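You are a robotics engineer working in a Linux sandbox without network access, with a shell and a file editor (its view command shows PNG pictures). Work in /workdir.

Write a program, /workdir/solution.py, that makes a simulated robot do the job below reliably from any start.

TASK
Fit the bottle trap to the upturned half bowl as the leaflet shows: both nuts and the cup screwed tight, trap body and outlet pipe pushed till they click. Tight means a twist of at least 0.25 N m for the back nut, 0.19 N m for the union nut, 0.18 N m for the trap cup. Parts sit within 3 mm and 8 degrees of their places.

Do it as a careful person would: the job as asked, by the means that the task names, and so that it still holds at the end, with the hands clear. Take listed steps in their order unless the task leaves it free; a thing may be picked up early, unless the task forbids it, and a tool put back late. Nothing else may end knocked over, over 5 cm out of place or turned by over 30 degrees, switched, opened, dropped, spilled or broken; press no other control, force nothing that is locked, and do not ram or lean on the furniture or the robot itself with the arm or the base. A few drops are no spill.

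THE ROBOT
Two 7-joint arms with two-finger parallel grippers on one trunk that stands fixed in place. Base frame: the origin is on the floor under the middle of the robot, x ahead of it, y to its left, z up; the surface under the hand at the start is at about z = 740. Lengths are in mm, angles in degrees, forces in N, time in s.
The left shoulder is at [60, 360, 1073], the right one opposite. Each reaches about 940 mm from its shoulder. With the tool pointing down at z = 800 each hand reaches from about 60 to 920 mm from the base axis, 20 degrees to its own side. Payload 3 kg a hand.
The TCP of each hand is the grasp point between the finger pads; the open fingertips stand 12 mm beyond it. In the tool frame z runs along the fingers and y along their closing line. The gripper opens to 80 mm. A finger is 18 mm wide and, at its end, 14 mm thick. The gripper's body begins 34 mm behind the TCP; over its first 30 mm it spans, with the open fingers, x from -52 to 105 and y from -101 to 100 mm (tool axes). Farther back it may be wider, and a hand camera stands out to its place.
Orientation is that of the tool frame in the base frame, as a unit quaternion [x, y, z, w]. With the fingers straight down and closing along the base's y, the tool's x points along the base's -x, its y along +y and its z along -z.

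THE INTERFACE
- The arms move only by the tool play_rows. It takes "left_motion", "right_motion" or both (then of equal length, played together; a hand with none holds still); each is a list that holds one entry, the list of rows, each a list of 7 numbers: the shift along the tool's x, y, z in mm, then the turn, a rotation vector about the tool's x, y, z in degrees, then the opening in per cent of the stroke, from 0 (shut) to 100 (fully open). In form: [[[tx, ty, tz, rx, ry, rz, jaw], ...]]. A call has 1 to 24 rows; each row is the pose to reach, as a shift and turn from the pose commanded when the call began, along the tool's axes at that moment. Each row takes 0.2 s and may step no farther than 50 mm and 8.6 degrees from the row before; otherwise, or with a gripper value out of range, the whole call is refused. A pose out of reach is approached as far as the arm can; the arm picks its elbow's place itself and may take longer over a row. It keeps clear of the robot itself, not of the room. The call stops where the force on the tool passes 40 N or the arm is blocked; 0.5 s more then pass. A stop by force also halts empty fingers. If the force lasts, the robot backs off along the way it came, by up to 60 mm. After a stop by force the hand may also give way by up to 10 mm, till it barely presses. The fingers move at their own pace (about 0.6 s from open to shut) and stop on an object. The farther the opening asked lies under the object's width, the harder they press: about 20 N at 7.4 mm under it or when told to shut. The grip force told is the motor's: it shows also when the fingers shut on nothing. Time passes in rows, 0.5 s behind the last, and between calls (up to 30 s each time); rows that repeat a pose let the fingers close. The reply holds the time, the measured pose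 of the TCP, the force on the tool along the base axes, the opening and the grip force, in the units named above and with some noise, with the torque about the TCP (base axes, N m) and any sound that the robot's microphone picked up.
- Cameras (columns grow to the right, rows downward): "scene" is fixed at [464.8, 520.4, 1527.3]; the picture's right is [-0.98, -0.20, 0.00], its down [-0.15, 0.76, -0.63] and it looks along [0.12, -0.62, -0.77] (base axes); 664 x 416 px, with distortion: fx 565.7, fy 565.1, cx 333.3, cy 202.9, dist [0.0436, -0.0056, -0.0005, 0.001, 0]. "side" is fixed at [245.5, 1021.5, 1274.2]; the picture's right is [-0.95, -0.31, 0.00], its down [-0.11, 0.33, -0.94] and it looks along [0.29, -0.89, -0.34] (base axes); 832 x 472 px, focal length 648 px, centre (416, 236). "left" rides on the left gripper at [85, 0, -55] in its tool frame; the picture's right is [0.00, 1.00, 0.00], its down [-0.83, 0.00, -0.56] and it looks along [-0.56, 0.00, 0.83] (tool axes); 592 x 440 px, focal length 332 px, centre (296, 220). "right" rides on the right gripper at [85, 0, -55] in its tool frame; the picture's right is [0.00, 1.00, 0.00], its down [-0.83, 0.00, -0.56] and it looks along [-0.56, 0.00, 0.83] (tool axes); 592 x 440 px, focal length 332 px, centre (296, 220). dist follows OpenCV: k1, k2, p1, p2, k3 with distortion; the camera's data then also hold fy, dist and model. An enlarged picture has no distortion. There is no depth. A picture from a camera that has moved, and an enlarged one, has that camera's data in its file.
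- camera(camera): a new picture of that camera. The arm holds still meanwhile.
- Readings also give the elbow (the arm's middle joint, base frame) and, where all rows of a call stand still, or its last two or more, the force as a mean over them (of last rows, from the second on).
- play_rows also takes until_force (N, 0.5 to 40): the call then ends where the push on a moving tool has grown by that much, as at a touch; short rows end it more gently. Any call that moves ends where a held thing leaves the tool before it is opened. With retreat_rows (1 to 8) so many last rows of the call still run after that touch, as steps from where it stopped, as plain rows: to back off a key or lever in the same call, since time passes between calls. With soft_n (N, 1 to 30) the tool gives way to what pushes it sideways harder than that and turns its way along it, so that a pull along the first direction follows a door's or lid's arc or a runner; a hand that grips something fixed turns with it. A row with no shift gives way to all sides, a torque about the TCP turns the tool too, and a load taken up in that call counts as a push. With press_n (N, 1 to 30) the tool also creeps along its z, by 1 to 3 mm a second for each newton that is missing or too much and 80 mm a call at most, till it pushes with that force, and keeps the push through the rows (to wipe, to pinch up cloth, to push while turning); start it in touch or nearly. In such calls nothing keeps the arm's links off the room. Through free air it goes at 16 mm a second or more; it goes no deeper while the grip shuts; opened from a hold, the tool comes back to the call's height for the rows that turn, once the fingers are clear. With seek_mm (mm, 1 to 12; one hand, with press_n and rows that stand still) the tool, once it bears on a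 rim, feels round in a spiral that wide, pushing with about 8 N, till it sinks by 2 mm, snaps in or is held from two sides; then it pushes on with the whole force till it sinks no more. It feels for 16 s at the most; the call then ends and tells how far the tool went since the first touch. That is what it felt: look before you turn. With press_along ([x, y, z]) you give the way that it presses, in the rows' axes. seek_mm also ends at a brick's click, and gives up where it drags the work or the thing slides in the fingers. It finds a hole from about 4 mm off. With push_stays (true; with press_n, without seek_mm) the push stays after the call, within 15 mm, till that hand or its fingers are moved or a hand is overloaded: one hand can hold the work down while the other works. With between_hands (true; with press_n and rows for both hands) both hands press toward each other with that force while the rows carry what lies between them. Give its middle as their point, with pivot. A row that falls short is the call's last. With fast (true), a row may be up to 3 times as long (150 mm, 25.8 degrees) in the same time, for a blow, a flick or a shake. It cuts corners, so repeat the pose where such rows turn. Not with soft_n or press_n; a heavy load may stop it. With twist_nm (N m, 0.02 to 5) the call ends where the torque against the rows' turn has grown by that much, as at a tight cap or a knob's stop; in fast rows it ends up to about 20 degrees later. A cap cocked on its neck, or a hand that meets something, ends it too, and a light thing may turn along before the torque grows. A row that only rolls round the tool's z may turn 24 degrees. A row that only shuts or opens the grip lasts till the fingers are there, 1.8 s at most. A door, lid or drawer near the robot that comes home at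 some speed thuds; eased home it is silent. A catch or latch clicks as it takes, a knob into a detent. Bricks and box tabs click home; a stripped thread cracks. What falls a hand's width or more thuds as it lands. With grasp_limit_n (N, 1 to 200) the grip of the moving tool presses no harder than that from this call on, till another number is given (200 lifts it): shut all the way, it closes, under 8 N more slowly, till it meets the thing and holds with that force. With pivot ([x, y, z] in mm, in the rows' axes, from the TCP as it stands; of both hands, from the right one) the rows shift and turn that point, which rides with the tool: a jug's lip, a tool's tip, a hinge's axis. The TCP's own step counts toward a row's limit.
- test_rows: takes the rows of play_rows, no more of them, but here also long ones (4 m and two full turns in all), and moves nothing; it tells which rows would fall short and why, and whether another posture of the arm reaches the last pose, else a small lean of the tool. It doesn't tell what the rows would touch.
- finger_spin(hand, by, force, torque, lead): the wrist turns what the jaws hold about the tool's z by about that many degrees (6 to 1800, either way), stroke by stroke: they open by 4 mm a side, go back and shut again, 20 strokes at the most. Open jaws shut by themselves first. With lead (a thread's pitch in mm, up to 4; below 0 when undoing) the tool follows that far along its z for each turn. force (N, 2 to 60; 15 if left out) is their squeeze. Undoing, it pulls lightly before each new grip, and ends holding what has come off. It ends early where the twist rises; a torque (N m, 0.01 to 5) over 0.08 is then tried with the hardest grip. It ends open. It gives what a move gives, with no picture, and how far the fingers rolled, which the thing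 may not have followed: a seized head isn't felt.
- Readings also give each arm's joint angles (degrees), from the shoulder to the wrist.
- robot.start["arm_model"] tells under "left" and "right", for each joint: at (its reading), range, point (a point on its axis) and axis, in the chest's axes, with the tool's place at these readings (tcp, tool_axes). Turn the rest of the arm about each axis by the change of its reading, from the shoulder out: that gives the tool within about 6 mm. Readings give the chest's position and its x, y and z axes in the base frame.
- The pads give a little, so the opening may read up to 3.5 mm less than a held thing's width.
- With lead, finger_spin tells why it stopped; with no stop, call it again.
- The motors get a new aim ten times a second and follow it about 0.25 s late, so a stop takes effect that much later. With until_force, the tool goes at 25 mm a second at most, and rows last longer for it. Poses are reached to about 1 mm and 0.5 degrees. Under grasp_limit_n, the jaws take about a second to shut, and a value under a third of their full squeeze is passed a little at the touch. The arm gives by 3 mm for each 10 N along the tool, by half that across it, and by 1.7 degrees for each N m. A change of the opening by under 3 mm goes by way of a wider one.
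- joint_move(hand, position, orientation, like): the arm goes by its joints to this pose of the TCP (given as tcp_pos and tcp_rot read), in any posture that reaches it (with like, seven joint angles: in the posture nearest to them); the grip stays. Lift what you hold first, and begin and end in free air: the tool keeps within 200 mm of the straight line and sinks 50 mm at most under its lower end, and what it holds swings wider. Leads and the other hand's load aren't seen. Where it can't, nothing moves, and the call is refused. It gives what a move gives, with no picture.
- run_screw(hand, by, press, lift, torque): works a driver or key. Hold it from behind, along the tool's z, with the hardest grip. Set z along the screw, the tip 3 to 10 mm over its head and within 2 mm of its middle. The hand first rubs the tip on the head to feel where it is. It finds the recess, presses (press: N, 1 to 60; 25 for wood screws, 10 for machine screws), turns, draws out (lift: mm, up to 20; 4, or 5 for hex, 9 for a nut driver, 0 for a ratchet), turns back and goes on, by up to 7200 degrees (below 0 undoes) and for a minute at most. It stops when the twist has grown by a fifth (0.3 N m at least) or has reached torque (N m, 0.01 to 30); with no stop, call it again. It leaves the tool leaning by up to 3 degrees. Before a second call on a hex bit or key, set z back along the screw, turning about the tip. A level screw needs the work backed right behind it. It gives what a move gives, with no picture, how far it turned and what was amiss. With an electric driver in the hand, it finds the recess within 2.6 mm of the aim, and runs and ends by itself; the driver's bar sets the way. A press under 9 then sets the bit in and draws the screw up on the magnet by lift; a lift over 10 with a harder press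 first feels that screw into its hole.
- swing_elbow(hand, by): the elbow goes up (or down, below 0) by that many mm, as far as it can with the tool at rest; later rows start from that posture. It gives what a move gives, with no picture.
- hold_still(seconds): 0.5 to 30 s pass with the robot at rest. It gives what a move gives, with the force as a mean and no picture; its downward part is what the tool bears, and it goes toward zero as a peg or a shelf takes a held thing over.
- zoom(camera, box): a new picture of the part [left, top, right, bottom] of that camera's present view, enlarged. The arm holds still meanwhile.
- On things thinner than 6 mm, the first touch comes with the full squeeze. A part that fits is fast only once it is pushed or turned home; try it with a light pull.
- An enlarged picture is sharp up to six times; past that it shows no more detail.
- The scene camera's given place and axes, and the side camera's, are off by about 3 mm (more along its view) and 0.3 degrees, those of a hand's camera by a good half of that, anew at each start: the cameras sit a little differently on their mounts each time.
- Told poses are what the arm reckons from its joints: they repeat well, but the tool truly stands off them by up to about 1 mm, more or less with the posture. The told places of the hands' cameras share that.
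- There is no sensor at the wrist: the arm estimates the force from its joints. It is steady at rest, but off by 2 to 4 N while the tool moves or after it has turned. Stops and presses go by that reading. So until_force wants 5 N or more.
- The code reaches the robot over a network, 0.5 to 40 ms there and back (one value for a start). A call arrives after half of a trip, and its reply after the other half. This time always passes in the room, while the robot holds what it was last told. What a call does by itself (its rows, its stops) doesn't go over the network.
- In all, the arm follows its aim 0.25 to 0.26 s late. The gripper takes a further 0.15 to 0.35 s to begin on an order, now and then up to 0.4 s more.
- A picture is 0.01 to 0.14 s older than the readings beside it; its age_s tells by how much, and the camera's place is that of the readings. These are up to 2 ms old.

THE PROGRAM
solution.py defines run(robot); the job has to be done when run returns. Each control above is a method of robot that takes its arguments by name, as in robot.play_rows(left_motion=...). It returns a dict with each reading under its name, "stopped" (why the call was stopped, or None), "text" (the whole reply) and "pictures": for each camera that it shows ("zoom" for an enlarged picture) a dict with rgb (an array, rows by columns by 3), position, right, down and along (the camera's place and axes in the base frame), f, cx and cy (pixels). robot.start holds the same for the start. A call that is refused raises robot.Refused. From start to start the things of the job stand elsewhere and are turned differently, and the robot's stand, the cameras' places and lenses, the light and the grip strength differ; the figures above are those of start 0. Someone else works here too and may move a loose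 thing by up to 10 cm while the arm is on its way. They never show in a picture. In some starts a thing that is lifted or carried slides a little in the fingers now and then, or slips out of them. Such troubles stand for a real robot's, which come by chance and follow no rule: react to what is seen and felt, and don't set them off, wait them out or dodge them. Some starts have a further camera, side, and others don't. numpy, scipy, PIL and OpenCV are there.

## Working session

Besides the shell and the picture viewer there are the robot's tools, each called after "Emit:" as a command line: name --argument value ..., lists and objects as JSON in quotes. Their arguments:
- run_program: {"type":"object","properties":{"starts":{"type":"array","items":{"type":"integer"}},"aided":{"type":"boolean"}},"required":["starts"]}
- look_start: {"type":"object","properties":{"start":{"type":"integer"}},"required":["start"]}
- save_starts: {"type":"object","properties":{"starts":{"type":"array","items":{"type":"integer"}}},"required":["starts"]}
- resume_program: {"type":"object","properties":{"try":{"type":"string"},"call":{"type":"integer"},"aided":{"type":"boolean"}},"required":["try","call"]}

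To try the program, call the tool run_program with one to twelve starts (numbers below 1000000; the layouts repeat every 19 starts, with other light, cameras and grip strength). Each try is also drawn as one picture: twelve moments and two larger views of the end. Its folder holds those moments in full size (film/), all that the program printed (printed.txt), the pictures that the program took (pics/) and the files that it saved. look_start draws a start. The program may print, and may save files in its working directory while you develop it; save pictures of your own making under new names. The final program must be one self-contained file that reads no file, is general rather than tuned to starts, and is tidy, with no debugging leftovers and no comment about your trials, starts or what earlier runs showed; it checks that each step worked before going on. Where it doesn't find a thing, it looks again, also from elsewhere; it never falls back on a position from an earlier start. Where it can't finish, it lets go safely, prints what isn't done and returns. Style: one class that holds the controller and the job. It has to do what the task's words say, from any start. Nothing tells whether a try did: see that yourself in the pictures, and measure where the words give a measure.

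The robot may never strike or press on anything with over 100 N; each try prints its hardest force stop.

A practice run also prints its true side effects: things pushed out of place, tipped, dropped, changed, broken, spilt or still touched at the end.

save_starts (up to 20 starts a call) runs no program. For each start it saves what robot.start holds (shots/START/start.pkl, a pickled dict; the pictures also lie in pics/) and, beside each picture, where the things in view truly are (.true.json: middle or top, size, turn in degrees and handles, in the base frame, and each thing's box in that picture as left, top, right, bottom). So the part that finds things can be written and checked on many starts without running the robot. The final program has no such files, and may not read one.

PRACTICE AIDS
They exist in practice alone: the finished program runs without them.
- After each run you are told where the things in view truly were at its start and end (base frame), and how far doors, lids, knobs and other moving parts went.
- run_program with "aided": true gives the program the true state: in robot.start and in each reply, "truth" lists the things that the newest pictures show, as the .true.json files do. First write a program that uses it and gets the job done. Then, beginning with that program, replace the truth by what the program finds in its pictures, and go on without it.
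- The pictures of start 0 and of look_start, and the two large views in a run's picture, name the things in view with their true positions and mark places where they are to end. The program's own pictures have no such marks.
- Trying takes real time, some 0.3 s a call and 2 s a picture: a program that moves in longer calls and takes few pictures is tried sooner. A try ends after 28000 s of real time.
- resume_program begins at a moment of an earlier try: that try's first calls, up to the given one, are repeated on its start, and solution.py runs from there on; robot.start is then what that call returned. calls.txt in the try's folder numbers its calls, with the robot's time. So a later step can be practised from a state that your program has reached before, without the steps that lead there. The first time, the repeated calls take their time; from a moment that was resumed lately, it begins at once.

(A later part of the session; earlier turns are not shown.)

```bash
cd /workdir; sed -n 320,684p dev/m2.py
```

```text
        """Where the part's foot belongs."""
        return self.bowl[0] + self.bowl[1] @ [SOCKET_OFFSET * (name == OUTLET), 0, PARTS[name]['seat']]

    def held_pose(self):
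        pos, axes = self.tcp()
        return pos + axes @ self.held['pos'], axes @ self.held['rot']

    def held_points(self, spacing):
        """Points on the held part, if there is one, in the tool's frame."""
        if not self.held:
            return np.zeros((0, 3))
        return self.held['pos'] + surface(PARTS[self.held['name']]['pieces'], spacing)[0] @ self.held['rot'].T

    def obstacles(self, *without, room=True):
        """The height map of the room, the bowl with its stack, and the loose parts."""
        heights = self.ground * room
        things = [(PARTS[name]['pieces'], *pose) for name, pose in self.loose.items() if name not in without]
        if self.bowl:
            heights = np.maximum(heights, bowl_heights(*self.bowl))
            things.append((self.stack_model()['pieces'], *self.bowl))
        for pieces, pos, rot in things:
            points = pos + surface(pieces)[0] @ rot.T
            np.maximum.at(heights, map_cells(points), points[:, 2].astype(np.float32))
        return heights

    # ---- looking

    def camera_at(self, pos, axes):
        """An empty view of the hand's camera, for working out what it would see from a pose of the tool."""
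        start = self.robot.start
        view = make_view(dict(start['pictures'][self.hand], rgb=np.zeros_like(start['pictures'][self.hand]['rgb'])))
        in_tool = Rotation.from_quat(start[f'{self.hand}_tcp_rot']).as_matrix().T @ view['axes']
        return dict(view, eye=pos + axes @ LENS, axes=axes @ in_tool)

    def mask_hand(self, view, pos, axes, held=True):
        """Takes the pixels out of use that show the fingers or the part in them."""
        for box in finger_boxes(self.read('width')):
            corners = np.clip(project(view, pos + grid(*box) @ axes.T), -9000, 9000).astype(np.int32)
            cv2.fillConvexPoly(view['free'], cv2.convexHull(corners), 0)
        if held:
            points = pos + self.held_points(2) @ axes.T
            sizes = 2 * view['f'] / np.linalg.norm(points - view['eye'], axis=1)
            for pixel, size in zip(np.clip(project(view, points), -9000, 9000).astype(int).tolist(), sizes):
                cv2.circle(view['free'], pixel, int(size), 0, -1)
        return view

    def mounted(self, view):
        """The view with the camera where calibration has found it to be."""
        (eye, axes), mount = view['told'], self.mount[view['hand']]
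        return dict(view, eye=eye + axes @ mount[:3], axes=axes @ Rotation.from_rotvec(mount[3:], True).as_matrix(),
                    white=self.white.get(view['hand']))

    def look(self, points=None, margin=0.0, held=True):
        """A picture from the hand's camera, enlarged to the points and a margin round them if given."""
        pos, axes = self.tcp()
        if points is None:
            picture = self.hear(self.robot.camera(camera=self.hand))['pictures'][self.hand]
        else:
            camera = self.camera_at(pos, axes)
            size = np.array(camera['free'].shape[::-1])
            pixels = project(camera, np.reshape(points, (-1, 1, 3)) + circle(margin, 12)).reshape(-1, 2)
            box = size * np.clip((np.ptp(pixels, axis=0) / size).max(), 1 / 6, 1)
            corner = np.clip((pixels.min(0) + pixels.max(0) - box) / 2, 0, size - box)
            reply = self.robot.zoom(camera=self.hand, box=[int(x) for x in (*corner, *(corner + box))])
            picture = self.hear(reply)['pictures']['zoom']
        view = make_view(picture)
        view = self.mounted(dict(view, hand=self.hand, told=(pos + axes @ LENS, view['axes'])))
        return self.mask_hand(view, pos, axes, held)

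    def viewpoints(self, point, distance, ahead=0.0):
        """Poses in reach with the point that far beyond the TCP and that far toward the camera, by yaw."""
        poses = []
        for yaw in middle_yaw(self.hand, point) + around(130, 10):
            for lean in (0, 12, -12, 25, -25):
                pos = point - tool(yaw, lean) @ [ahead, 0, distance]
                if ease(self.hand, pos, yaw, lean) > 15:
                    poses.append((pos, yaw, lean))
                    break
        if not poses:
            raise RuntimeError(f'the {self.hand} hand cannot look at {np.round(point)}')
        return poses

    def go_to_see(self, point, distance, ahead=0.0, turned=0.0):
        """Brings the camera over a point, with a yaw that is turned from the present one by about that much."""
        yaw = self.pose()[1]
        self.travel(*min(self.viewpoints(point, distance, ahead),
                         key=lambda pose: abs(abs(pose[1] - yaw) - turned) + 3 * abs(pose[2])))

    def take_survey(self):
        """Pictures of this hand's half of the table."""
        rows = [(380, 1000, 15), (480, 1000, 15), (580, 1000, 15), (680, 1000, 15), (765, 1028, -5)]
        inner, outer = {'left': (50, 230), 'right': (-150, -350)}[self.hand]
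        lift = max(0, self.stack_top()[2] - 960) if self.bowl else 0
        self.jaw[self.hand], views = 100.0, []
        for y, (x, z, lean) in [(inner, row) for row in rows] + [(outer, row) for row in rows[::-1]]:
            if ease(self.hand, np.array([x, y, z + lift]), 0, lean) > 0:
                self.travel(np.array([x, y, z + lift], float), 0, lean)
                views.append(self.look())
        pixels = np.concatenate([view['rgb'][::4, ::4].reshape(-1, 3) for view in views])
        self.white.setdefault(self.hand, np.percentile(pixels, 90, axis=0))
        return [self.mounted(view) for view in views]

    def set_bowl(self, pos, rot):
        """Notes the bowl's pose; its x points the way that the outlet is to face."""
        self.bowl = np.r_[pos[:2], BOWL_TOP], turn('z', facing(rot))

    def calibrate(self):
        """Finds how the hand's camera really sits, from views of the waste from all round."""
        model, height, sights = self.stack_model(), PARTS[WASTE]['height'], []
        settings = [(45, 0), (105, -30), (45, 45), (105, 30), (45, -15), (80, 45)]
        for k, (distance, ahead) in enumerate(settings):
            poses = self.viewpoints(self.stack_top(), distance, ahead)
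            self.travel(*poses[round(k * (len(poses) - 1) / (len(settings) - 1))])
            view = self.look([self.bowl[0], self.stack_top()], 42)
            found = locate(model, view, *self.bowl, 13, [6, 6, 6, 0, 0, 0])
            if found['score'] > .45:
                sights.append((*view['told'], view['axes'].T @ (found['pos'] + UP * height - view['eye'])))
        if len(sights) < 4:
            raise RuntimeError(f'the {self.hand} camera did not make out the waste')

        def errors(x):
            out = [x[:3] / 2.5, x[3:6] / .2, [(x[8] - BOWL_TOP - height) / .4, x[9] / .01]]
            for eye, axes, seen in sights:
                ray = axes @ Rotation.from_rotvec(x[3:6], True).apply(seen) * (1 + x[9])
                gap = eye + axes @ x[:3] + ray - x[6:9]
                out.append((gap - .75 * ray * (gap @ ray) / (ray @ ray)) / .15)
            return np.concatenate(out)

        best = least_squares(errors, np.r_[np.zeros(6), self.stack_top(), 0], loss='soft_l1').x
        self.mount[self.hand] = best[:6]
        self.set_bowl(best[6:9], self.bowl[1])

    def survey(self):
        """Finds the bowl, calibrates both cameras, finds the parts and maps the rest of the table."""
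        views, bowls = [], []
        for hand in SIDES:
            self.use(hand)
            own = self.take_survey()
            bowls += standing(WASTE, own, edge_plan(own, AREA, 2.0), AREA, [BOWL_TOP], 2.0)
            views += own
        merit, pos, rot = max(bowls, key=lambda place: place[0])
        if merit < .04:
            raise RuntimeError('the bowl was not found')
        self.set_bowl(pos, turn('z', wrap(facing(rot) + 90, 180) - 90))
        for hand in reversed(SIDES):
            self.use(hand)
            self.calibrate()
        views = [self.mounted(view) for view in views]
        self.note_places(ORDER, views, AREA, lambda name: [REST_TOP if name in RINGS else TABLE])
        self.ground = height_map(views)
        self.ground[(self.ground < TABLE + 8) | (widened(self.obstacles(room=False), 9) > TABLE)] = 0
        places = [pos for name, (pos, _) in self.loose.items() if name not in RINGS]
        self.spots = [(a + b) / 2 for a, b in itertools.combinations_with_replacement(places, 2)]

    def note_places(self, names, views, box, floors, places=()):
        """Notes where the named parts are in the views, the surest first and never two in one place."""
        plan = edge_plan(views, box)
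        places = [*places, *((name, *place) for name in names for place in standing(name, views, plan, box, floors(name)))]
        for name, merit, pos, rot in sorted(places, key=lambda place: -place[1]):
            taken = [p + r @ [x0, 0, 0] for other, (p, r) in self.loose.items() for x0, _, _ in PARTS[other]['pieces']]
            taken += [self.bowl[0] + self.bowl[1] @ [x0, 0, 0] for x0, _, _ in self.stack_model()['pieces']]
            if merit > .14 and name not in self.loose and all(np.linalg.norm((pos - p)[:2]) > 28 for p in taken):
                self.loose[name] = pos, turn('z', rest_heading(plan, box, pos)) if pos[2] == REST_TOP else rot

    def find_again(self, name, views, box):
        """Notes where a lost part stands in the views, or lies among the lumps that are new on the table."""
        places = []
        if name in FALLEN_TILTS:
            new = height_map(views) > np.maximum(widened(self.obstacles(), 10), TABLE + 8)
            dense = cv2.GaussianBlur(new.astype(np.float32), (0, 0), 22 / CELL)
            peaks = np.argwhere(dense == cv2.dilate(dense, np.ones((9, 9))))
            for spot in AREA[0] + CELL * (peaks[np.argsort(-dense[tuple(peaks.T)])[:5]] + .5):
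                floor = BOWL_TOP if bowl_heights(*self.bowl)[map_cells(spot)] > BOWL_TOP else TABLE
                places += [(name, *place) for place in lying(name, views, np.r_[spot, floor])]
        self.note_places([name], views, box, lambda _: [TABLE, BOWL_TOP] + [REST_TOP] * (name in RINGS), places)

    def search(self, name):
        """Looks for a part round where it last was, then over the whole table."""
        self.lost.discard(name)
        self.searched.add(name)
        last = self.loose.pop(name, None)
        if last:
            middle, views = np.r_[last[0][:2], TABLE], []
            self.use(max(SIDES, key=lambda hand: (hand == self.hand) * 100 - np.linalg.norm(middle - shoulder(hand))))
            self.jaw[self.hand] = 100.0
            for offset in circle(62, 4):
                self.go_to_see(middle + offset, 240, -85)
                views.append(self.look())
            self.find_again(name, views, middle[:2] + [[-190, -190], [190, 190]])
        if name not in self.loose:
            views = self.take_survey()
            self.use(next(hand for hand in SIDES if hand != self.hand))
            self.find_again(name, views + self.take_survey(), AREA)
        if name not in self.loose:
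            raise RuntimeError(f'the {name} was not found')
        if not last:
            self.ground[widened(self.obstacles(room=False), 9) > TABLE] = 0

    def neighbours(self, name, within):
        """The other loose parts near this one, the rings aside."""
        return [other for other, (pos, _) in self.loose.items()
                if other not in (name, *RINGS) and np.linalg.norm(pos - self.loose[name][0]) < within]

    def check_neighbours(self, name):
        """From over a part, sees that no other has been moved to where the hand is about to go."""
        others = [other for other in self.neighbours(name, 260) if other not in self.searched]
        if not others:
            return
        view, box = self.look(), self.loose[name][0][:2] + [[-150, -150], [150, 150]]
        plan = edge_plan([view], box)
        for other in others:
            taken = widened(self.obstacles(other), 6) > TABLE
            for merit, pos, _ in standing(other, [view], plan, box, [TABLE]):
                if (merit > .14 and 6 < np.linalg.norm(pos - self.loose[other][0]) < 130
                        and taken[map_cells(pos + circle(PARTS[other]['radius'], 16))].mean() < .4):
                    self.lose(other, 'has been moved')

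    def measure_bowl(self):
        """Measures the bowl by its pads, as screwing drags it round clockwise; looks farther if it has been moved."""
        for distance, span, turned in ((110, 15, 0), (110, 15, 90), (200, 120, 0), (200, 120, 90)):
            self.go_to_see(self.stack_top(), max(distance - (self.stack_top()[2] - 900) / 2, 90), 50, turned)
            view, model = self.look(), dict(pieces=[], blockers=self.stack_model()['pieces'], marks=PADS)
            shifts = grid(around(span, 2), around(span, 2), [0])
            turns = [turn('z', a) @ self.bowl[1] for a in np.arange(-130, 46, 2.5)]
            scores = np.array([match(model, [view], self.bowl[0], rot, shifts, 1.5) for rot in turns])
            k, i = np.unravel_index(scores.argmax(), scores.shape)
            found = fit(model, [view], self.bowl[0] + shifts[i], turns[k], [3, 3, .3, 0, 0, 3], windows=(2.5, 1.5, 1, .6))
            if found['score'] > .7 and found['seen'] > .3:
                return self.set_bowl(found['pos'], found['rot'])
        raise RuntimeError('the bowl was not found again')

    def measure_mouth(self, name):
        """Measures the mouth that a part goes to and tells how far it is from where it was thought to be."""
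        onto, span = PARTS[name]['onto'], 20 if name == OUTLET else 10
        height = self.fitted[onto] + PARTS[onto]['height']
        view = self.look(np.r_[self.seat(name)[:2], BOWL_TOP + height] - np.outer([0, 20], UP), span + 28)
        model = dict(self.stack_model(only=onto), above=height - 18)
        if onto == BODY:
            own = model['pieces'].pop(name == OUTLET)
            model = dict(model, pieces=[own], blockers=model['blockers'] + model['pieces'])
        found = locate(model, view, *self.bowl, span, [3, 3, 2, 0, 0, 0])
        return found['pos'] - self.bowl[0] if found['score'] > .5 and found['seen'] > .4 else None

    def measure_held(self):
        """Measures how the part sits in the fingers, where it may have slid or tipped."""
        name, (tcp, axes), (pos, rot) = self.held['name'], self.tcp(), self.held_pose()
        view = self.look(middles(name, pos, rot), PARTS[name]['radius'] + 14, held=False)
        found = in_fingers(name, view, pos, rot, tcp, axes)
        if found['score'] > .45:
            self.held.update(pos=axes.T @ (found['pos'] - tcp), rot=axes.T @ found['rot'])

    # ---- taking a part

    def placings(self, name, hand, offset, lean, yaws):
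        """The (strain, yaw) pairs for bringing a part to its seat; offset is its foot in the tool's frame."""
        seat = self.seat(name)
        over = np.r_[seat[:2], self.stack_top()[2] + 25]
        if name in (CUP_SEAL, OUTLET):
            yaws = [yaw for yaw in yaws if abs(wrap(yaw - facing(self.bowl[1]), 180)) < 30]
        return [(strain(min(ease(hand, p - tool(yaw, lean) @ offset, yaw, lean) for p in (seat, over))), yaw)
                for yaw in yaws]

    def grasps(self, name, *without):
        """The ways to take a part and bring it to its seat, the roomiest and easiest first."""
        pos, rot = self.loose[name]
        heights = self.obstacles(name, *without)
        heights[heights < extent(name, pos, rot)[0] + (9 if pos[2] == REST_TOP else 4)] = 0
        crowded, points, ways = crowding(heights), hand_points(PARTS[name]['width'] + 12), []
        for cost, a, lean in holds(name, pos, rot):
            yaw = facing(rot) + a
            tcp = grip_point(name, pos, rot, yaw, lean)
            cost += crowded(tcp + points @ tool(yaw, lean).T)
            ends = [facing(self.bowl[1]) + a] if name == BODY else np.arange(-180, 180, 15.0)
            for hand in SIDES:
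                effort = strain(min(ease(hand, tcp + UP * up, yaw, lean) for up in (0, 110)))
                if effort < 1000 and not has_fallen(rot):
                    effort += min(self.placings(name, hand, tool(yaw, lean).T @ (pos - tcp), lean, ends))[0]
                effort += 8 * (hand != self.hand) + .02 * abs(wrap(yaw - middle_yaw(hand, tcp)))
                ways.append((cost + effort, hand, yaw, lean))
        return sorted(way for way in ways if way[0] < 1000)

    def pick(self, name, attempt=0):
        """Takes a part; each new attempt passes over more of the grasps that were thought best."""
        part, ways = PARTS[name], self.grasps(name)
        pos, rot = self.loose[name]
        top = extent(name, pos, rot)[1]
        for _, hand, yaw, lean in ways[min(2 * attempt, len(ways) // 2):][:8]:
            self.use(hand)
            tcp = grip_point(name, pos, rot, yaw, lean)
            over = np.r_[tcp[:2], max(top + 50, TABLE + 115)]
            if self.reaches((over, yaw, lean), (tcp, yaw, lean)):
                break
        else:
            raise RuntimeError(f'no hand can get at the {name}')
        self.jaw[hand] = min(100.0, (part['width'] + 12) / .8)
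        self.travel(over, yaw, lean)
        view = self.look(middles(name, pos, rot), part['radius'] + 10)
        found = locate(model_of(name), view, pos, rot, 6, [3, 3, 1, *free_turns(name, rot)])
        if found['score'] * likeness(name, colour_of(name, [view], found['pos'], found['rot'])) < .35:
            self.lose(name, 'is no longer where it was')
        yaw += wrap(facing(found['rot']) - facing(rot))
        pos, rot = self.loose[name] = np.r_[found['pos'][:2], pos[2]], found['rot']
        self.check_neighbours(name)
        tcp = grip_point(name, pos, rot, yaw, lean)
        self.arrive(np.r_[tcp[:2], top + FINGERTIP + 6], yaw, lean, .4)
        if self.lower(tcp, yaw, lean) > 3:
            self.rise(60)
            self.lose(name, 'could not be reached, as the fingers met something')
        self.set_jaws(0)
        if abs(self.read('width') + 1 - part['width']) > 4:
            self.set_jaws(part['width'] + 12)
            self.rise(60)
            self.lose(name, 'did not come between the fingers')
        tcp, axes = self.tcp()
        del self.loose[name]
        self.held = dict(name=name, pos=axes.T @ (pos - tcp) * [1, 0, 1], rot=axes.T @ rot, width=self.read('width'),
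                         origin=None if has_fallen(rot) else (pos, yaw))
        self.rise(30)

    def landing(self, spot, yaw):
        """The pose at which the held part rests on a spot: upright if the hold allows, or else as it lay."""
        lean = self.upright_lean()
        if not self.held['origin'] and not can_stand(lean, 3 - self.held['pos'] @ self.held['rot'][:, 2]):
            lean -= np.sign(lean) * FALLEN_TILTS[self.held['name']]
        axes = tool(yaw, lean)
        lowest = extent(self.held['name'], np.zeros(3), axes @ self.held['rot'])[0]
        return spot - UP * lowest - axes @ self.held['pos'], yaw, lean

    def free_spot(self):
        """The roomiest place on the table for the held part, and the hand's yaw there."""
        crowded, hand, ways = crowding(self.obstacles()), hand_points(round(self.held['width']) + 12), []
        for yaw in range(-180, 180, 15):
            offset, _, lean = self.landing(np.zeros(3), yaw)
            turns, rot = [(yaw, lean)], tool(yaw, lean) @ self.held['rot']
            turns += [(facing(rot), 55)] * int(has_fallen(rot))
            points = np.vstack([self.held_points(4) @ tool(yaw, lean).T] + [hand @ tool(*t).T for t in turns])
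            for spot in self.spots:
                tcp = spot + offset
                effort = strain(min(ease(self.hand, tcp + UP * up, *t) for up in (0, 110) for t in turns))
                if effort < 1000:
                    apart = min([110] + [np.linalg.norm(spot - pos) for pos, _ in self.loose.values()])
                    effort += crowded(tcp + points) - apart / 2 + np.linalg.norm(tcp - self.pose()[0]) / 20
                    ways.append((effort + .05 * abs(wrap(yaw - middle_yaw(self.hand, tcp))), spot, (tcp, yaw, lean)))
        for effort, spot, (tcp, yaw, lean) in sorted(ways, key=lambda way: way[0])[:12]:
            if effort < 800 and self.reaches((tcp + 110 * UP, yaw, lean), (tcp, yaw, lean)):
                return spot, yaw
        raise RuntimeError(f'there is no room to set the {self.held["name"]} down')

    def set_down(self, elsewhere=False):
        """Puts the held part back where it stood or, if asked or if it had fallen, on a free spot."""
        spot, yaw = self.free_spot() if elsewhere or not self.held['origin'] else self.held['origin']
        self.travel(*self.landing(spot + 40 * UP, yaw))
        self.measure_held()
        self.arrive(*self.landing(spot + 15 * UP, yaw))
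        self.lower(*self.landing(spot - .5 * UP, yaw), 3)
        pos, rot = self.held_pose()
        self.loose[self.held['name']] = (pos, rot) if has_fallen(rot) else (spot, turn('z', facing(rot)))
        self.let_go()
        self.rise(80)

    def prepare(self, name):
        """Moves a neighbour aside that leaves the hand no room at a part, and stands the part up if it has fallen."""
        def cost(*without):
            return min([1000] + [way[0] for way in self.grasps(name, *without)])
```

```bash
cd /workdir; sed -n 1,140p dev/m1.py; cat dev/debug.py; cat dev/resume.py
```

```text
"""Fits the bottle trap to the upturned half bowl, in the order of its leaflet.

The hand cameras survey the table. Parts are found and measured by fitting the edges of their
drawn shapes to the pictures; everything else goes into a height map that the hands keep clear of.
Lengths are in mm and angles in degrees. A part's pose is the middle of its foot and its axes.
"""
import functools
import itertools
import re

import cv2
import numpy as np
from scipy import ndimage
from scipy.optimize import least_squares
from scipy.spatial.transform import Rotation

UP = np.array([0.0, 0.0, 1.0])
LEVEL = np.eye(3)
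TABLE = 740.0
REST_TOP = TABLE + 9
BOWL_TOP = TABLE + 70
AREA = np.array([[280.0, -640.0], [1120.0, 520.0]])
CELL = 4.0


# ---------------------------------------------------------------- the kit

def ring(inner, outer, height):
    return (inner, 0), (outer, 0), (outer, height), (inner, height)


def tube(inner, outer, height):
    return (inner, 0), (outer - .8, 0), (outer, .8), (outer, height - .8), (outer - .8, height), (inner, height)


def torus(radius, half):
    return tuple((radius + half * np.cos(a), half + half * np.sin(a)) for a in np.radians(np.arange(-75, 285, 30)))


def kit_part(outline, colour, seat, width=0, tips=0, onto=None, drop=0.0, socket=None):
    """A turned part, drawn as an outline of (radius, height) corners.

    colour: its share of white in red, green and blue. seat: the height of its foot over the bowl's
    top when fitted. width, tips: its width between the fingers, and the fingertips' height over its
    foot. onto: the part that it is aimed at. drop: how far over its seat it is let go.
    """
    pieces = [(0, 0, outline)] + ([(SOCKET_OFFSET, 0, socket)] if socket else [])
    return dict(pieces=pieces, colour=np.array(colour), seat=seat, width=width, tips=tips, onto=onto, drop=drop,
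                height=max(z for _, z in outline), radius=max(r for r, _ in outline))


SOCKET_OFFSET = 57
WASTE, RUBBER, FIBRE, BACK_NUT, SEAL = 'waste', 'rubber washer', 'fibre washer', 'back nut', 'flanged seal'
TAILPIECE, UNION_NUT, BODY, CUP_SEAL = 'tailpiece', 'union nut', 'trap body', 'cup seal'
DIP_TUBE, CUP, OUTLET = 'dip tube', 'trap cup', 'outlet pipe'
WHITE, BLACK = (.9, .92, .92), (.24, .25, .25)
PARTS = {
    WASTE: kit_part(((19, 0), (23.5, 0), (23.5, 35.1), (22.6, 36), (19.9, 36), (19, 35.1)), (.63, .65, .65), 0),
    RUBBER: kit_part(ring(24, 30, 5), BLACK, 0, 60, -2.5, WASTE, 4.5),
    FIBRE: kit_part(ring(24, 30, 3), (.79, .39, .32), 5, 60, -2.5, WASTE, 4.5),
    BACK_NUT: kit_part(((23.9, 0), (30, 0), (30, 3), (28.4, 3), (28.4, 14), (23.9, 14)), (.74, .79, .83),
                       8, 57, 4.5, WASTE, 10),
    SEAL: kit_part(((13, 0), (17.7, 0), (18.5, .8), (18.5, 9), (22.4, 9), (22.4, 11), (15.5, 11), (15.5, 16),
                    (14.6, 16.9), (13, 16.9)), (.36, .6, .96), 27, 45, 7, WASTE, 2.5),
    TAILPIECE: kit_part(((16, 0), (22.4, 0), (22.4, 2), (19, 2), (19, 61.2), (18.2, 62), (16, 62)),
                        WHITE, 38, 38, 40, SEAL, .5),
    UNION_NUT: kit_part(((24, 0), (28.1, 0), (28.1, 21.2), (19.5, 21.2), (19.5, 17.8), (24, 17.8)),
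                        (1.05, 1.07, 1.07), 24, 56, 11, TAILPIECE, 23),
    BODY: kit_part(((19.4, 0), (24.2, 0), (24.2, 25), (28.5, 25), (28.5, 62.3), (25.1, 62.3), (25.1, 74.7),
                    (21.9, 74.7), (21.9, 60.3), (24, 60.3), (24, 30), (19.4, 24)), WHITE, 76.2, 57, 45, TAILPIECE,
                   socket=((0, 24), (10, 26), (16, 32), (18.7, 38), (19.2, 57), (19.2, 73), (17.2, 73),
                           (16.35, 72.2), (16.35, 57), (0, 57))),
    CUP_SEAL: kit_part(torus(26.8, 1.55), (.35, .58, .37), 138.5, 57, -2.5, BODY, 4),
    DIP_TUBE: kit_part(tube(15, 18, 68), (.55, .58, .6), 104.5, 36, 56, BODY, .5),
    CUP: kit_part(((25.7, 0), (29.2, 0), (29.2, 14), (28.4, 14), (28.4, 40.2), (27.3, 44), (0, 47), (0, 43),
                   (25.7, 40)), (1.15, 1.18, 1.18), 141.5, 57, 28, BODY, 7),
    OUTLET: kit_part(tube(13.5, 16, 75), BLACK, 133, 32, 55, BODY),
}
ORDER = [name for name in PARTS if name != WASTE]
RINGS = (RUBBER, FIBRE, CUP_SEAL)
FALLEN_TILTS = {TAILPIECE: 93.3, BODY: 32, DIP_TUBE: 90, CUP: 91.5, OUTLET: 90}
PADS = [np.array([(-36, s * 52, .5), (36, s * 52, .5), (36, s * 96, .5), (-36, s * 96, .5)]) for s in (-1, 1)]


def model_of(name):
    """What is drawn for a part: its pieces, what else may hide them, and flat marks."""
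    return dict(pieces=PARTS[name]['pieces'], blockers=[], marks=PADS if name == WASTE else [])


def middles(name, pos, rot):
    """The middles of the ends of a part's pieces."""
    return [pos + rot @ [x0, 0, z] for x0, _, _ in PARTS[name]['pieces'] for z in (0, PARTS[name]['height'])]


# ---------------------------------------------------------------- geometry

def turn(axis, degrees):
    return Rotation.from_euler(axis, degrees, degrees=True).as_matrix()


def heading(vector):
    return np.degrees(np.arctan2(vector[1], vector[0]))


def tilt(rot):
    return np.degrees(np.arccos(np.clip(rot[2, 2], -1, 1)))


def has_fallen(rot):
    return tilt(rot) > 10


def facing(rot):
    """The heading of a part: of its top if it has fallen, and else of its x."""
    return heading(rot[:, 2 if has_fallen(rot) else 0])


def free_turns(name, rot):
    """How far a loose part may be turned from its supposed pose, about x, y and z."""
    tipped = name == BODY and has_fallen(rot)
    return [4 * tipped, 4 * tipped, 4 * (name in (WASTE, BODY) or has_fallen(rot))]


def wrap(degrees, period=360):
    return (degrees + period / 2) % period - period / 2


def grid(*axes):
    return np.stack(np.meshgrid(*axes, indexing='ij'), -1).reshape(-1, len(axes)).astype(float)


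def around(span, step):
    return np.arange(-int(span / step), int(span / step) + 1) * step


def circle(radius, count):
    a = np.linspace(0, 2 * np.pi, count, endpoint=False)
    return radius * np.stack([np.cos(a), np.sin(a), 0 * a], 1)




# ======== DEBUG HOOKS
import pickle, time, traceback, sys
from PIL import Image
np.set_printoptions(suppress=True, precision=2, linewidth=220)
_LOG = open('log.txt', 'w'); _Q = open('joints.txt', 'w'); _S = {}; _N = [0, 0]
TN = {WASTE: 'upturned half bowl', TAILPIECE: 'flanged tailpiece'}
def log(*a):
    s = _S.get('s'); print(f"[{_N[1]} {s.reading['time'] if s else 0}]", *a, file=_LOG, flush=True)
def short(x):
    if isinstance(x, dict): return '{' + ' '.join(f'{k}={short(v)}' for k, v in x.items() if k in ('pos', 'score', 'seen', 'name')) + '}'
    if isinstance(x, np.ndarray): return str(x) if x.size < 10 and x.ndim == 1 else 'arr'
    if isinstance(x, (float, np.floating)): return f'{x:.2f}'
    if isinstance(x, (tuple, list)): return '(' + ' '.join(map(short, x[:6])) + ')'
    return str(x)
_TRUTH = {}
class _Robot:
    def __init__(s, r):
        s._r = r; s.start = r.start; s.Refused = r.Refused
        if not all(h in r.start.get('pictures', {}) for h in SIDES):
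            pics = {}
            for h in SIDES:
                x = r.camera(camera=h); pics[h] = x['pictures'][h]
            s.start = dict(r.start, pictures=pics)
    def __getattr__(s, k):
        f = getattr(s._r, k)
        def g(**kw):
            r = f(**kw); _N[1] += 1
            for t in r.get('truth', []) or []: _TRUTH[t['name']] = t
            if k in ('play_rows', 'joint_move', 'swing_elbow'):
                h = kw.get('hand') or ('left' if 'left_motion' in kw else 'right')
                print(_N[1], k, h, *r[h + '_tcp_pos'], *r[h + '_tcp_rot'], *r[h + '_joint angles'], *r[h + '_elbow'], file=_Q, flush=True)
            if k == 'test_rows' and 'fall short' in r['text']: log('  test_rows', r['text'][:200])
            if k == 'play_rows':
                extra = [l for l in r['text'].split('\n') if not l.startswith(('left_', 'right_', 'time', 'chest', 'truth')) and 'joints allow' not in l and 'stops so far' not in l]
                h = 'left' if 'left_motion' in kw else 'right'; opts = {a: b for a, b in kw.items() if 'motion' not in a and a != 'press_along'}
                if r['stopped'] or extra or opts: log('    call', opts, r[h + '_tcp_pos'], 'F', r[h + '_force'], 'T', r[h + '_wrist_torque'][2], 'w', r[h + '_width'], 'g', r[h + '_gripper_force'], 'q7', r[h + '_joint angles'][6], r['stopped'] or '', str(extra)[:200] if extra else '')
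            return r
        return g
def true(*names):
    out = []
    for n in names:
        t = _TRUTH.get(TN.get(n, n))
        if t: out.append(f"{n}: {t['centre'][:2]} z{t['foot_top_z']} yaw {t['yaw']} tilt {t['tilt']}")
    return ' | '.join(out)
def hook(name, after=None):
    f = getattr(TrapFitter, name)
    def g(s, *a, **k):
        _S['s'] = s
        try: r = f(s, *a, **k)
        except Exception as e:
            log('!!', name, short(a), repr(e)); raise
        if after: after(s, a, r)
        else: log(name, short(a), '->', short(r))
        return r
    setattr(TrapFitter, name, g)
_fit = fit
def fit(model, views, pos, rot, freedom, *a, **k):
    r = _fit(model, views, pos, rot, freedom, *a, **k)
    if len(views) == 1 and sys._getframe(1).f_code.co_name != 'judge':
        who = sys._getframe(1).f_code.co_name
        if who in ('locate', 'in_fingers'): who = sys._getframe(2).f_code.co_name
        v = views[0]; _N[0] += 1
        log(f'  fit{_N[0]} {who}', r['pos'], 'axis', np.degrees(r['rot'][:2, 2]), f"yaw {heading(r['rot'][:, 0]):.1f} score {r['score']:.2f} seen {r['seen']:.2f}")
        P, T, W = visible_edges(model, r['rot'].T @ (v['eye'] - r['pos'])); X = r['pos'] + P @ r['rot'].T
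        im = (v['rgb'] * (.6 + .4 * v['free'][..., None])).astype(np.uint8)
        for (x, y), w in zip(project(v, X), W): cv2.circle(im, (int(np.clip(x, -99, 999) * 16), int(np.clip(y, -99, 999) * 16)), 14, (0, 255, 0) if w > .9 else (255, 255, 0), -1, cv2.LINE_AA, 4)
        Image.fromarray(im).rotate(180).save(f'fit_{_N[0]:03d}_{who}.jpg')
        pickle.dump(dict(model=model, view={k: v[k] for k in ('rgb', 'eye', 'axes', 'f', 'centre', 'white')} | dict(free=v['free'] > .99), pos=pos, rot=rot, freedom=freedom, out=r, extra=a), open(f'fit_{_N[0]:03d}.pkl', 'wb'))
    return r
_hm = height_map
def height_map(views):
    pickle.dump([{k: v[k] for k in ('rgb', 'eye', 'axes', 'f', 'centre', 'white', 'hand')} | dict(free=v['free'] > .99) for v in views], open('views.pkl', 'wb'))
    return _hm(views)
def save_state(s, tag):
    pickle.dump(_state(s), open(f'state_{_N[1]}_{tag}.pkl'.replace(' ', '_'), 'wb'))
def _survey(s, a, r):
    save_state(s, 'survey')
    for n, (p, R) in s.loose.items(): log('  found', n, p, round(heading(R[:, 0]), 1), '|', true(n))
    log('  bowl', s.bowl[0], heading(s.bowl[1][:, 0]), true(WASTE), 'missing', [n for n in ORDER if n not in s.loose])
hook('survey', _survey)
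hook('calibrate', lambda s, a, r: log('calibrate', s.hand, s.mount[s.hand], s.bowl[0]))
hook('grasps', lambda s, a, r: log('grasps', *a, len(r), short(r[:2])))
hook('pick', lambda s, a, r: log('pick', a[0], s.hand, short(s.pose()), 'held', s.held['pos'], s.held['width'], true(a[0])))
hook('measure_held', lambda s, a, r: log('held', s.held['pos'], s.held['rot'][:, 2]))
hook('height_over_seat', lambda s, a, r: log('over seat', a[0], short(r), 'bowl', s.bowl[0], true(a[0], WASTE, *[BODY] * (a[0] in (CUP, OUTLET)))))
hook('search', lambda s, a, r: log('search', a[0], short(s.loose[a[0]]), 'tilt', round(tilt(s.loose[a[0]][1])), 'yaw', round(facing(s.loose[a[0]][1])), true(a[0])))
def _pack(v): return {k: v[k] for k in ('rgb', 'eye', 'axes', 'f', 'centre', 'white', 'hand')} | dict(free=v['free'] > .99)
def _state(s): return {k: v for k, v in s.__dict__.items() if k not in ('robot', 'reading') and not callable(v)}
_standing = standing
def standing(name, views, *a, **k):
    r = _standing(name, views, *a, **k); who = sys._getframe(1).f_code.co_name
    if who == 'check_neighbours':
        s = _S['s']; log('  nb', name, [(round(float(m), 2), round(float(np.linalg.norm(p - s.loose[name][0])))) for m, p, _ in r if m > .05])
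        pickle.dump(dict(views=[_pack(views[0])], state=_state(s), box=a[1]), open(f'nb_{_N[1]}.pkl', 'wb'))
    elif 'lost' in _S: log('  standing', name, [(round(float(m), 2), p.round()) for m, p, _ in r[:3]])
    return r
_lying = lying
def lying(name, views, spot):
    r = _lying(name, views, spot); log('  lying', name, spot, [(round(float(m), 2), p.round(), round(facing(R))) for m, p, R in r[:2]]); return r
_fa = TrapFitter.find_again
def _find_again(s, name, views, box):
    _S['lost'] = 1; pickle.dump(dict(views=[_pack(v) for v in views], state=_state(s), box=box, name=name), open(f'search_{_N[1]}.pkl', 'wb'))
    return _fa(s, name, views, box)
TrapFitter.find_again = _find_again
hook('fit_part', lambda s, a, r: (log('DONE', a[0], 'cpu', round(time.process_time())), save_state(s, a[0])))
def _stroke(s, a, r):
    if 'truth' in s.robot.start and 'STROKE_PICS' in globals():
        s.robot.camera(camera=s.hand)
    log('stroke', short(a), '->', short(r), true(a[0], WASTE, *[BODY] * (a[0] == CUP)))
hook('stroke', _stroke)
hook('measure_bowl', lambda s, a, r: log('measure_bowl', s.bowl[0], round(heading(s.bowl[1][:, 0]), 1), true(WASTE, BODY)))
for _n in ('lower', 'aim', 'insert', 'screw', 'unwind', 'set_down', 'tighten', 'push_home', 'free_spot'): hook(_n)
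def run(robot):
    s = TrapFitter(_Robot(robot)); _S['s'] = s
    try:
        if 'RESUME' in globals():
            s.__dict__.update(pickle.loads(RESUME)); s.survey = lambda: None; s.clicked = BODY in s.fitted
            if not s.spots:
                P = [p for n, (p, _) in s.loose.items() if n not in RINGS]; s.spots = [(a + b) / 2 for a, b in itertools.combinations_with_replacement(P, 2)]
            f = s.fit_part; done = list(s.fitted); s.fit_part = lambda n: None if n in done else f(n)
        s.work()
    except Exception:
        log(traceback.format_exc()); print(traceback.format_exc()[-600:])
    log('END', s.done)
    print('done', len(s.done), 'time', s.reading['time'])
import sys, glob
run, tag = sys.argv[1:3]
f = glob.glob(f'/workdir/runs/{run}*/state_*{tag}*.pkl')[-1]
open('/workdir/solution.py', 'a').write('\nRESUME = ' + repr(__import__('zlib').compress(open(f, 'rb').read())) + '\nRESUME = __import__("zlib").decompress(RESUME)\n')
print(f)
```

```bash
cd /workdir; for r in 044_start51 044_start54 044_start57 044_start58 044_start60; do echo == $r; grep -n -E "pick trap cup" runs/$r/log.txt | head -1; awk '/pick trap cup/{f=1} f' runs/$r/log.txt | grep -E "heard|stroke|call|insert|aim|held|over seat" | head -24 | cut -c1-230; done
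```

```text
== 044_start51
395:[664 1192.6] pick trap cup left ([ 459.8 -119.6  810.1] -30.02 0.06) held [ 0.6  -0.   40.19] 55.1 trap cup: [460.0, -120.0] z[770.0, 817.0] yaw 3.0 tilt 0
[664 1192.6] pick trap cup left ([ 459.8 -119.6  810.1] -30.02 0.06) held [ 0.6  -0.   40.19] 55.1 trap cup: [460.0, -120.0] z[770.0, 817.0] yaw 3.0 tilt 0
[666 1197.3]   fit96 measure_held [ 671.82   31.14 1003.32] axis [0.56 0.09] yaw -0.0 score 0.80 seen 0.82
[666 1197.3]   fit97 measure_held [ 671.67   31.23 1004.11] axis [-0.02  0.4 ] yaw -0.0 score 0.86 seen 0.82
[666 1197.3]   fit98 measure_held [ 671.89   30.99 1003.14] axis [0.59 0.25] yaw -0.0 score 0.84 seen 0.82
[666 1197.3]   fit99 measure_held [ 671.71   31.2  1004.08] axis [-0.06  0.43] yaw -0.0 score 0.87 seen 0.82
[666 1197.3]   fit100 measure_held [ 671.64   31.24 1004.12] axis [0.03 0.38] yaw 0.0 score 0.86 seen 0.82
[666 1197.3]   fit101 measure_held [ 671.91   31.05 1003.95] axis [-0.3   0.64] yaw -0.0 score 0.84 seen 0.82
[666 1197.3]   fit102 measure_held [ 672.03   30.97 1003.88] axis [-0.45  0.76] yaw -0.0 score 0.82 seen 0.82
[666 1197.3] held [ 0.19 -0.17 38.79] [-0.01  0.   -1.  ]
[667 1197.3] aim (trap cup) -> ([632.26  53.27 991.1 ] -30.13 -0.43 9.40)
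[673 1205.6]     call {'until_force': 7} [632.2, 53.5, 998.4] F [-0.5, -0.6, 0.2] T 0.03 w 55.1 g 37.4 q7 -1.1 stopped in row 5 (left hand): the force on the tool changed by as much as was asked; the commanded pose now lies on the
[673 1207.4] insert (trap cup) -> True
[674 1207.4]     call {} [632.3, 53.5, 998.3] F [0.6, -0.6, 0.0] T -0.15 w 66.3 g 0.1 q7 -1.0  ['heard: pop']
[677 1211.8] over seat trap cup 1.68 bowl [632.82  53.47 810.  ] trap cup: [633.0, 53.0] z[959.0, 1006.0] yaw 3.0 tilt 0 | waste: [633.0, 54.0] z[740.0, 846.0] yaw -146.0 tilt 0 | trap body: [613.0, 40.0] z[888.0, 963.0] yaw -147.
[682 1221.6]     call {'press_n': 8, 'twist_nm': 0.7} [633.4, 53.5, 991.8] F [-0.7, 1.7, 8.2] T 0.0 w 55.8 g 38.4 q7 -118.9  
[684 1229.3] stroke (trap cup 6.85 160.00) -> (160.14 0.07) trap cup: [633.0, 53.0] z[957.0, 1004.0] yaw -158.0 tilt 0 | waste: [633.0, 54.0] z[740.0, 846.0] yaw -146.0 tilt 0 | trap body: [612.0, 42.0] z[886.0, 961.0] yaw -152.0 
[688 1238.1]     call {'press_n': 8, 'twist_nm': 0.7} [633.6, 53.5, 991.9] F [1.3, -0.3, 8.3] T 0.07 w 55.8 g 38.2 q7 -118.9  
[690 1245.8] stroke (trap cup 6.85 160.00) -> (160.36 -0.09) trap cup: [633.0, 53.0] z[956.0, 1003.0] yaw 42.0 tilt 0 | waste: [633.0, 54.0] z[740.0, 846.0] yaw -146.0 tilt 0 | trap body: [612.0, 43.0] z[886.0, 961.0] yaw -155.0 t
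[694 1255.1]     call {'press_n': 8, 'twist_nm': 0.7} [633.5, 53.8, 991.3] F [1.1, -0.5, 8.8] T 0.06 w 55.4 g 37.9 q7 -118.0  
[696 1262.8] stroke (trap cup 6.85 160.00) -> (160.03 0.00) trap cup: [633.0, 54.0] z[955.0, 1002.0] yaw -118.0 tilt 0 | waste: [633.0, 54.0] z[740.0, 846.0] yaw -146.0 tilt 0 | trap body: [610.0, 47.0] z[886.0, 961.0] yaw -164.0 
[700 1271.7]     call {'press_n': 8, 'twist_nm': 0.7} [633.4, 53.6, 989.9] F [0.6, 0.2, 8.4] T 0.26 w 55.4 g 37.9 q7 -117.2  ['heard: snap']
[702 1279.8] stroke (trap cup 6.85 160.00) -> (159.89 0.11) trap cup: [633.0, 54.0] z[954.0, 1001.0] yaw 83.0 tilt 0 | waste: [633.0, 54.0] z[740.0, 846.0] yaw -146.0 tilt 0 | trap body: [610.0, 48.0] z[887.0, 962.0] yaw -168.0 ti
[706 1288.8]     call {'press_n': 8, 'twist_nm': 0.7} [633.2, 53.7, 989.8] F [-2.1, 3.8, 7.9] T 0.04 w 55.4 g 38.1 q7 -21.2  
[708 1293.5] stroke (trap cup 6.85 59.59) -> (59.47 0.03) trap cup: [633.0, 54.0] z[953.0, 1000.0] yaw 23.0 tilt 0 | waste: [633.0, 54.0] z[740.0, 846.0] yaw -146.0 tilt 0 | trap body: [610.0, 48.0] z[887.0, 962.0] yaw -168.0 tilt
== 044_start54
376:[669 1203.6] pick trap cup left ([ 515.  -250.9  810.1] -100.14 0.15) held [-0.04  0.   40.  ] 55.4 trap cup: [515.0, -251.0] z[770.0, 817.0] yaw 87.0 tilt 0
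[669 1203.6] pick trap cup left ([ 515.  -250.9  810.1] -100.14 0.15) held [-0.04  0.   40.  ] 55.4 trap cup: [515.0, -251.0] z[770.0, 817.0] yaw 87.0 tilt 0
[671 1208.2]   fit84 measure_held [ 596.26  -50.5  1002.83] axis [-0.45  0.32] yaw 0.0 score 0.82 seen 0.83
[671 1208.2] held [-0.16  0.15 39.67] [ 0.01 -0.   -1.  ]
[672 1208.2] aim (trap cup) -> ([605.2   -6.25 990.9 ] -100.14 0.43 9.40)
[677 1214.7]     call {'until_force': 7} [605.5, -5.9, 998.3] F [-0.4, -0.8, -0.4] T -0.17 w 55.4 g 29.0 q7 -53.2 stopped in row 5 (left hand): the force on the tool changed by as much as was asked; the commanded pose now lies on 
[677 1216.6] insert (trap cup) -> True
[681 1221.0] over seat trap cup -0.27 bowl [605.26  -6.   810.  ] trap cup: [605.0, -6.0] z[958.0, 1005.0] yaw 87.0 tilt 0 | waste: [605.0, -6.0] z[740.0, 846.0] yaw -107.0 tilt 0 | trap body: [598.0, -29.0] z[887.0, 962.0] yaw -1
[686 1229.8]     call {'press_n': 8, 'twist_nm': 0.7} [606.1, -6.2, 992.6] F [-2.6, -0.1, 7.1] T -0.24 w 56.1 g 29.3 q7 -109.2  ['heard: pop']
[687 1235.3]     call {} [605.9, -6.0, 992.7] F [-0.7, -1.9, -1.7] T 0.01 w 68.0 g 0.1 q7 -109.2  ['heard: snap']
[688 1237.3] stroke (trap cup 1.13 160.00) -> (159.81 -0.25) trap cup: [606.0, -6.0] z[957.0, 1004.0] yaw -73.0 tilt 0 | waste: [605.0, -6.0] z[740.0, 846.0] yaw -107.0 tilt 0 | trap body: [598.0, -29.0] z[887.0, 962.0] yaw -109.0
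[692 1246.1]     call {'press_n': 8, 'twist_nm': 0.7} [606.0, -6.1, 991.9] F [-1.8, -1.0, 9.1] T -0.28 w 55.8 g 29.3 q7 -110.8  
[694 1253.8] stroke (trap cup 1.13 160.00) -> (159.92 0.05) trap cup: [606.0, -6.0] z[956.0, 1003.0] yaw 127.0 tilt 0 | waste: [605.0, -6.0] z[740.0, 846.0] yaw -107.0 tilt 0 | trap body: [598.0, -29.0] z[887.0, 962.0] yaw -109.0 
[698 1263.0]     call {'press_n': 8, 'twist_nm': 0.7} [605.7, -6.1, 990.4] F [-1.9, -0.3, 6.2] T -0.29 w 55.4 g 29.3 q7 -111.5  
[700 1271.0] stroke (trap cup 1.13 160.00) -> (159.70 -0.09) trap cup: [606.0, -6.0] z[955.0, 1002.0] yaw -33.0 tilt 0 | waste: [605.0, -6.0] z[740.0, 846.0] yaw -107.0 tilt 0 | trap body: [598.0, -29.0] z[887.0, 962.0] yaw -109.0
[704 1280.0]     call {'press_n': 8, 'twist_nm': 0.7} [606.0, -6.1, 990.0] F [2.5, -2.5, 8.6] T -0.42 w 55.4 g 28.8 q7 -112.5  
[706 1287.6] stroke (trap cup 1.13 160.00) -> (160.15 -0.04) trap cup: [606.0, -6.0] z[954.0, 1001.0] yaw 167.0 tilt 0 | waste: [605.0, -6.0] z[740.0, 846.0] yaw -107.0 tilt 0 | trap body: [598.0, -29.0] z[887.0, 962.0] yaw -109.0
[710 1296.5]     call {'press_n': 8, 'twist_nm': 0.7} [605.8, -6.4, 989.1] F [-0.6, -2.2, 7.7] T -0.1 w 55.4 g 28.6 q7 -18.8  
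[712 1301.1] stroke (trap cup 1.13 60.41) -> (60.46 -0.02) trap cup: [606.0, -6.0] z[953.0, 1000.0] yaw 107.0 tilt 0 | waste: [605.0, -6.0] z[740.0, 846.0] yaw -107.0 tilt 0 | trap body: [598.0, -29.0] z[887.0, 962.0] yaw -109.0 t
[716 1305.8]     call {'press_n': 11} [605.6, -5.7, 989.3] F [-3.9, 4.0, 13.5] T -0.01 w 56.1 g 29.0 q7 -38.1  
[717 1307.1]     call {'press_n': 11} [605.5, -5.7, 989.3] F [0.0, 2.9, 9.4] T 0.05 w 56.1 g 28.9 q7 -41.1  
[718 1308.2]     call {'press_n': 11} [605.6, -5.7, 989.3] F [0.0, 3.0, 9.0] T -0.04 w 56.1 g 29.2 q7 -43.8  
[720 1311.3] stroke (trap cup -68.87 11 3 3) -> (16.83 0.04) trap cup: [606.0, -6.0] z[953.0, 1000.0] yaw 91.0 tilt 0 | waste: [605.0, -6.0] z[740.0, 846.0] yaw -107.0 tilt 0 | trap body: [598.0, -29.0] z[887.0, 962.0] yaw -109.0 
[724 1316.0]     call {'press_n': 11} [605.5, -6.0, 989.6] F [-2.3, 2.6, 11.3] T 0.0 w 56.1 g 28.6 q7 -38.5  
[725 1317.3]     call {'press_n': 11} [605.5, -6.1, 989.5] F [-2.1, 3.1, 12.5] T -0.03 w 56.1 g 28.9 q7 -40.6  
== 044_start57
461:[808 1384.8] pick trap cup left ([ 522.3 -265.6  809.3] -170.13 19.87) held [-12.71  -0.    37.62] 55.7 trap cup: [522.0, -266.0] z[769.0, 817.0] yaw -4.0 tilt 0
[808 1384.8] pick trap cup left ([ 522.3 -265.6  809.3] -170.13 19.87) held [-12.71  -0.    37.62] 55.7 trap cup: [522.0, -266.0] z[769.0, 817.0] yaw -4.0 tilt 0
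[810 1389.5]   fit90 measure_held [ 564.7   -10.66 1002.55] axis [-0.13 -0.14] yaw -0.0 score 0.77 seen 0.79
[810 1389.5]   fit91 measure_held [ 564.68  -10.67 1002.57] axis [-0.06 -0.11] yaw -0.0 score 0.76 seen 0.79
[810 1389.5]   fit92 measure_held [564.03 -10.88 999.74] axis [1.44 0.45] yaw -0.1 score 0.47 seen 0.87
[810 1389.5]   fit93 measure_held [ 564.67  -10.67 1002.54] axis [-0.06 -0.1 ] yaw -0.0 score 0.77 seen 0.79
[810 1389.5]   fit94 measure_held [ 559.93  -11.43 1006.01] axis [17.59  3.21] yaw -0.6 score 0.54 seen 0.66
[810 1389.5]   fit95 measure_held [ 564.53  -10.73 1002.51] axis [0.32 0.06] yaw -0.1 score 0.77 seen 0.79
[810 1389.5]   fit96 measure_held [ 564.72  -10.65 1002.55] axis [-0.2  -0.16] yaw -0.0 score 0.78 seen 0.79
[810 1389.5] held [-13.18   0.06  37.61] [ 0.34  0.   -0.94]
[813 1393.0] aim (trap cup) -> None
[813 1393.0] insert (trap cup) -> False
[815 1396.2]   fit99 measure_held [ 568.1    -9.22 1002.56] axis [-0.11 -0.21] yaw -2.5 score 0.77 seen 0.80
[815 1396.2]   fit100 measure_held [ 568.81   -9.18 1005.21] axis [-1.93 -0.32] yaw -2.5 score 0.58 seen 0.74
[815 1396.2]   fit101 measure_held [ 568.1    -9.22 1002.54] axis [-0.13 -0.22] yaw -2.4 score 0.77 seen 0.79
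[815 1396.2]   fit102 measure_held [ 563.3    -9.69 1005.84] axis [17.56  2.19] yaw -3.0 score 0.59 seen 0.67
[815 1396.2]   fit103 measure_held [ 564.01   -9.84 1005.02] axis [14.64  1.86] yaw -2.9 score 0.70 seen 0.77
[815 1396.2]   fit104 measure_held [ 568.1    -9.22 1002.55] axis [-0.11 -0.21] yaw -2.5 score 0.78 seen 0.80
[815 1396.2]   fit105 measure_held [ 568.05   -9.23 1002.54] axis [ 0.01 -0.2 ] yaw -2.4 score 0.77 seen 0.80
[815 1396.2] held [-13.08   0.11  37.74] [ 0.34  0.   -0.94]
[816 1396.2] aim (trap cup) -> ([598.76 -65.84 990.98] -172.78 19.83 9.40)
[822 1404.3]     call {'until_force': 7} [598.9, -65.8, 998.9] F [-0.2, 0.6, 0.4] T 0.03 w 55.7 g 28.6 q7 -116.8  
[822 1405.8] insert (trap cup) -> True
[826 1410.9] over seat trap cup -0.14 bowl [599.17 -65.33 810.  ] trap cup: [599.0, -66.0] z[958.0, 1005.0] yaw -7.0 tilt 0 | waste: [599.0, -65.0] z[740.0, 846.0] yaw -142.0 tilt 0 | trap body: [580.0, -81.0] z[887.0, 962.0] yaw 
[831 1421.7]     call {'press_n': 8, 'twist_nm': 0.7} [600.1, -65.7, 992.9] F [-1.1, 1.3, 7.8] T 0.13 w 56.0 g 29.0 q7 -121.6  ['heard: pop']
== 044_start58
== 044_start60
```

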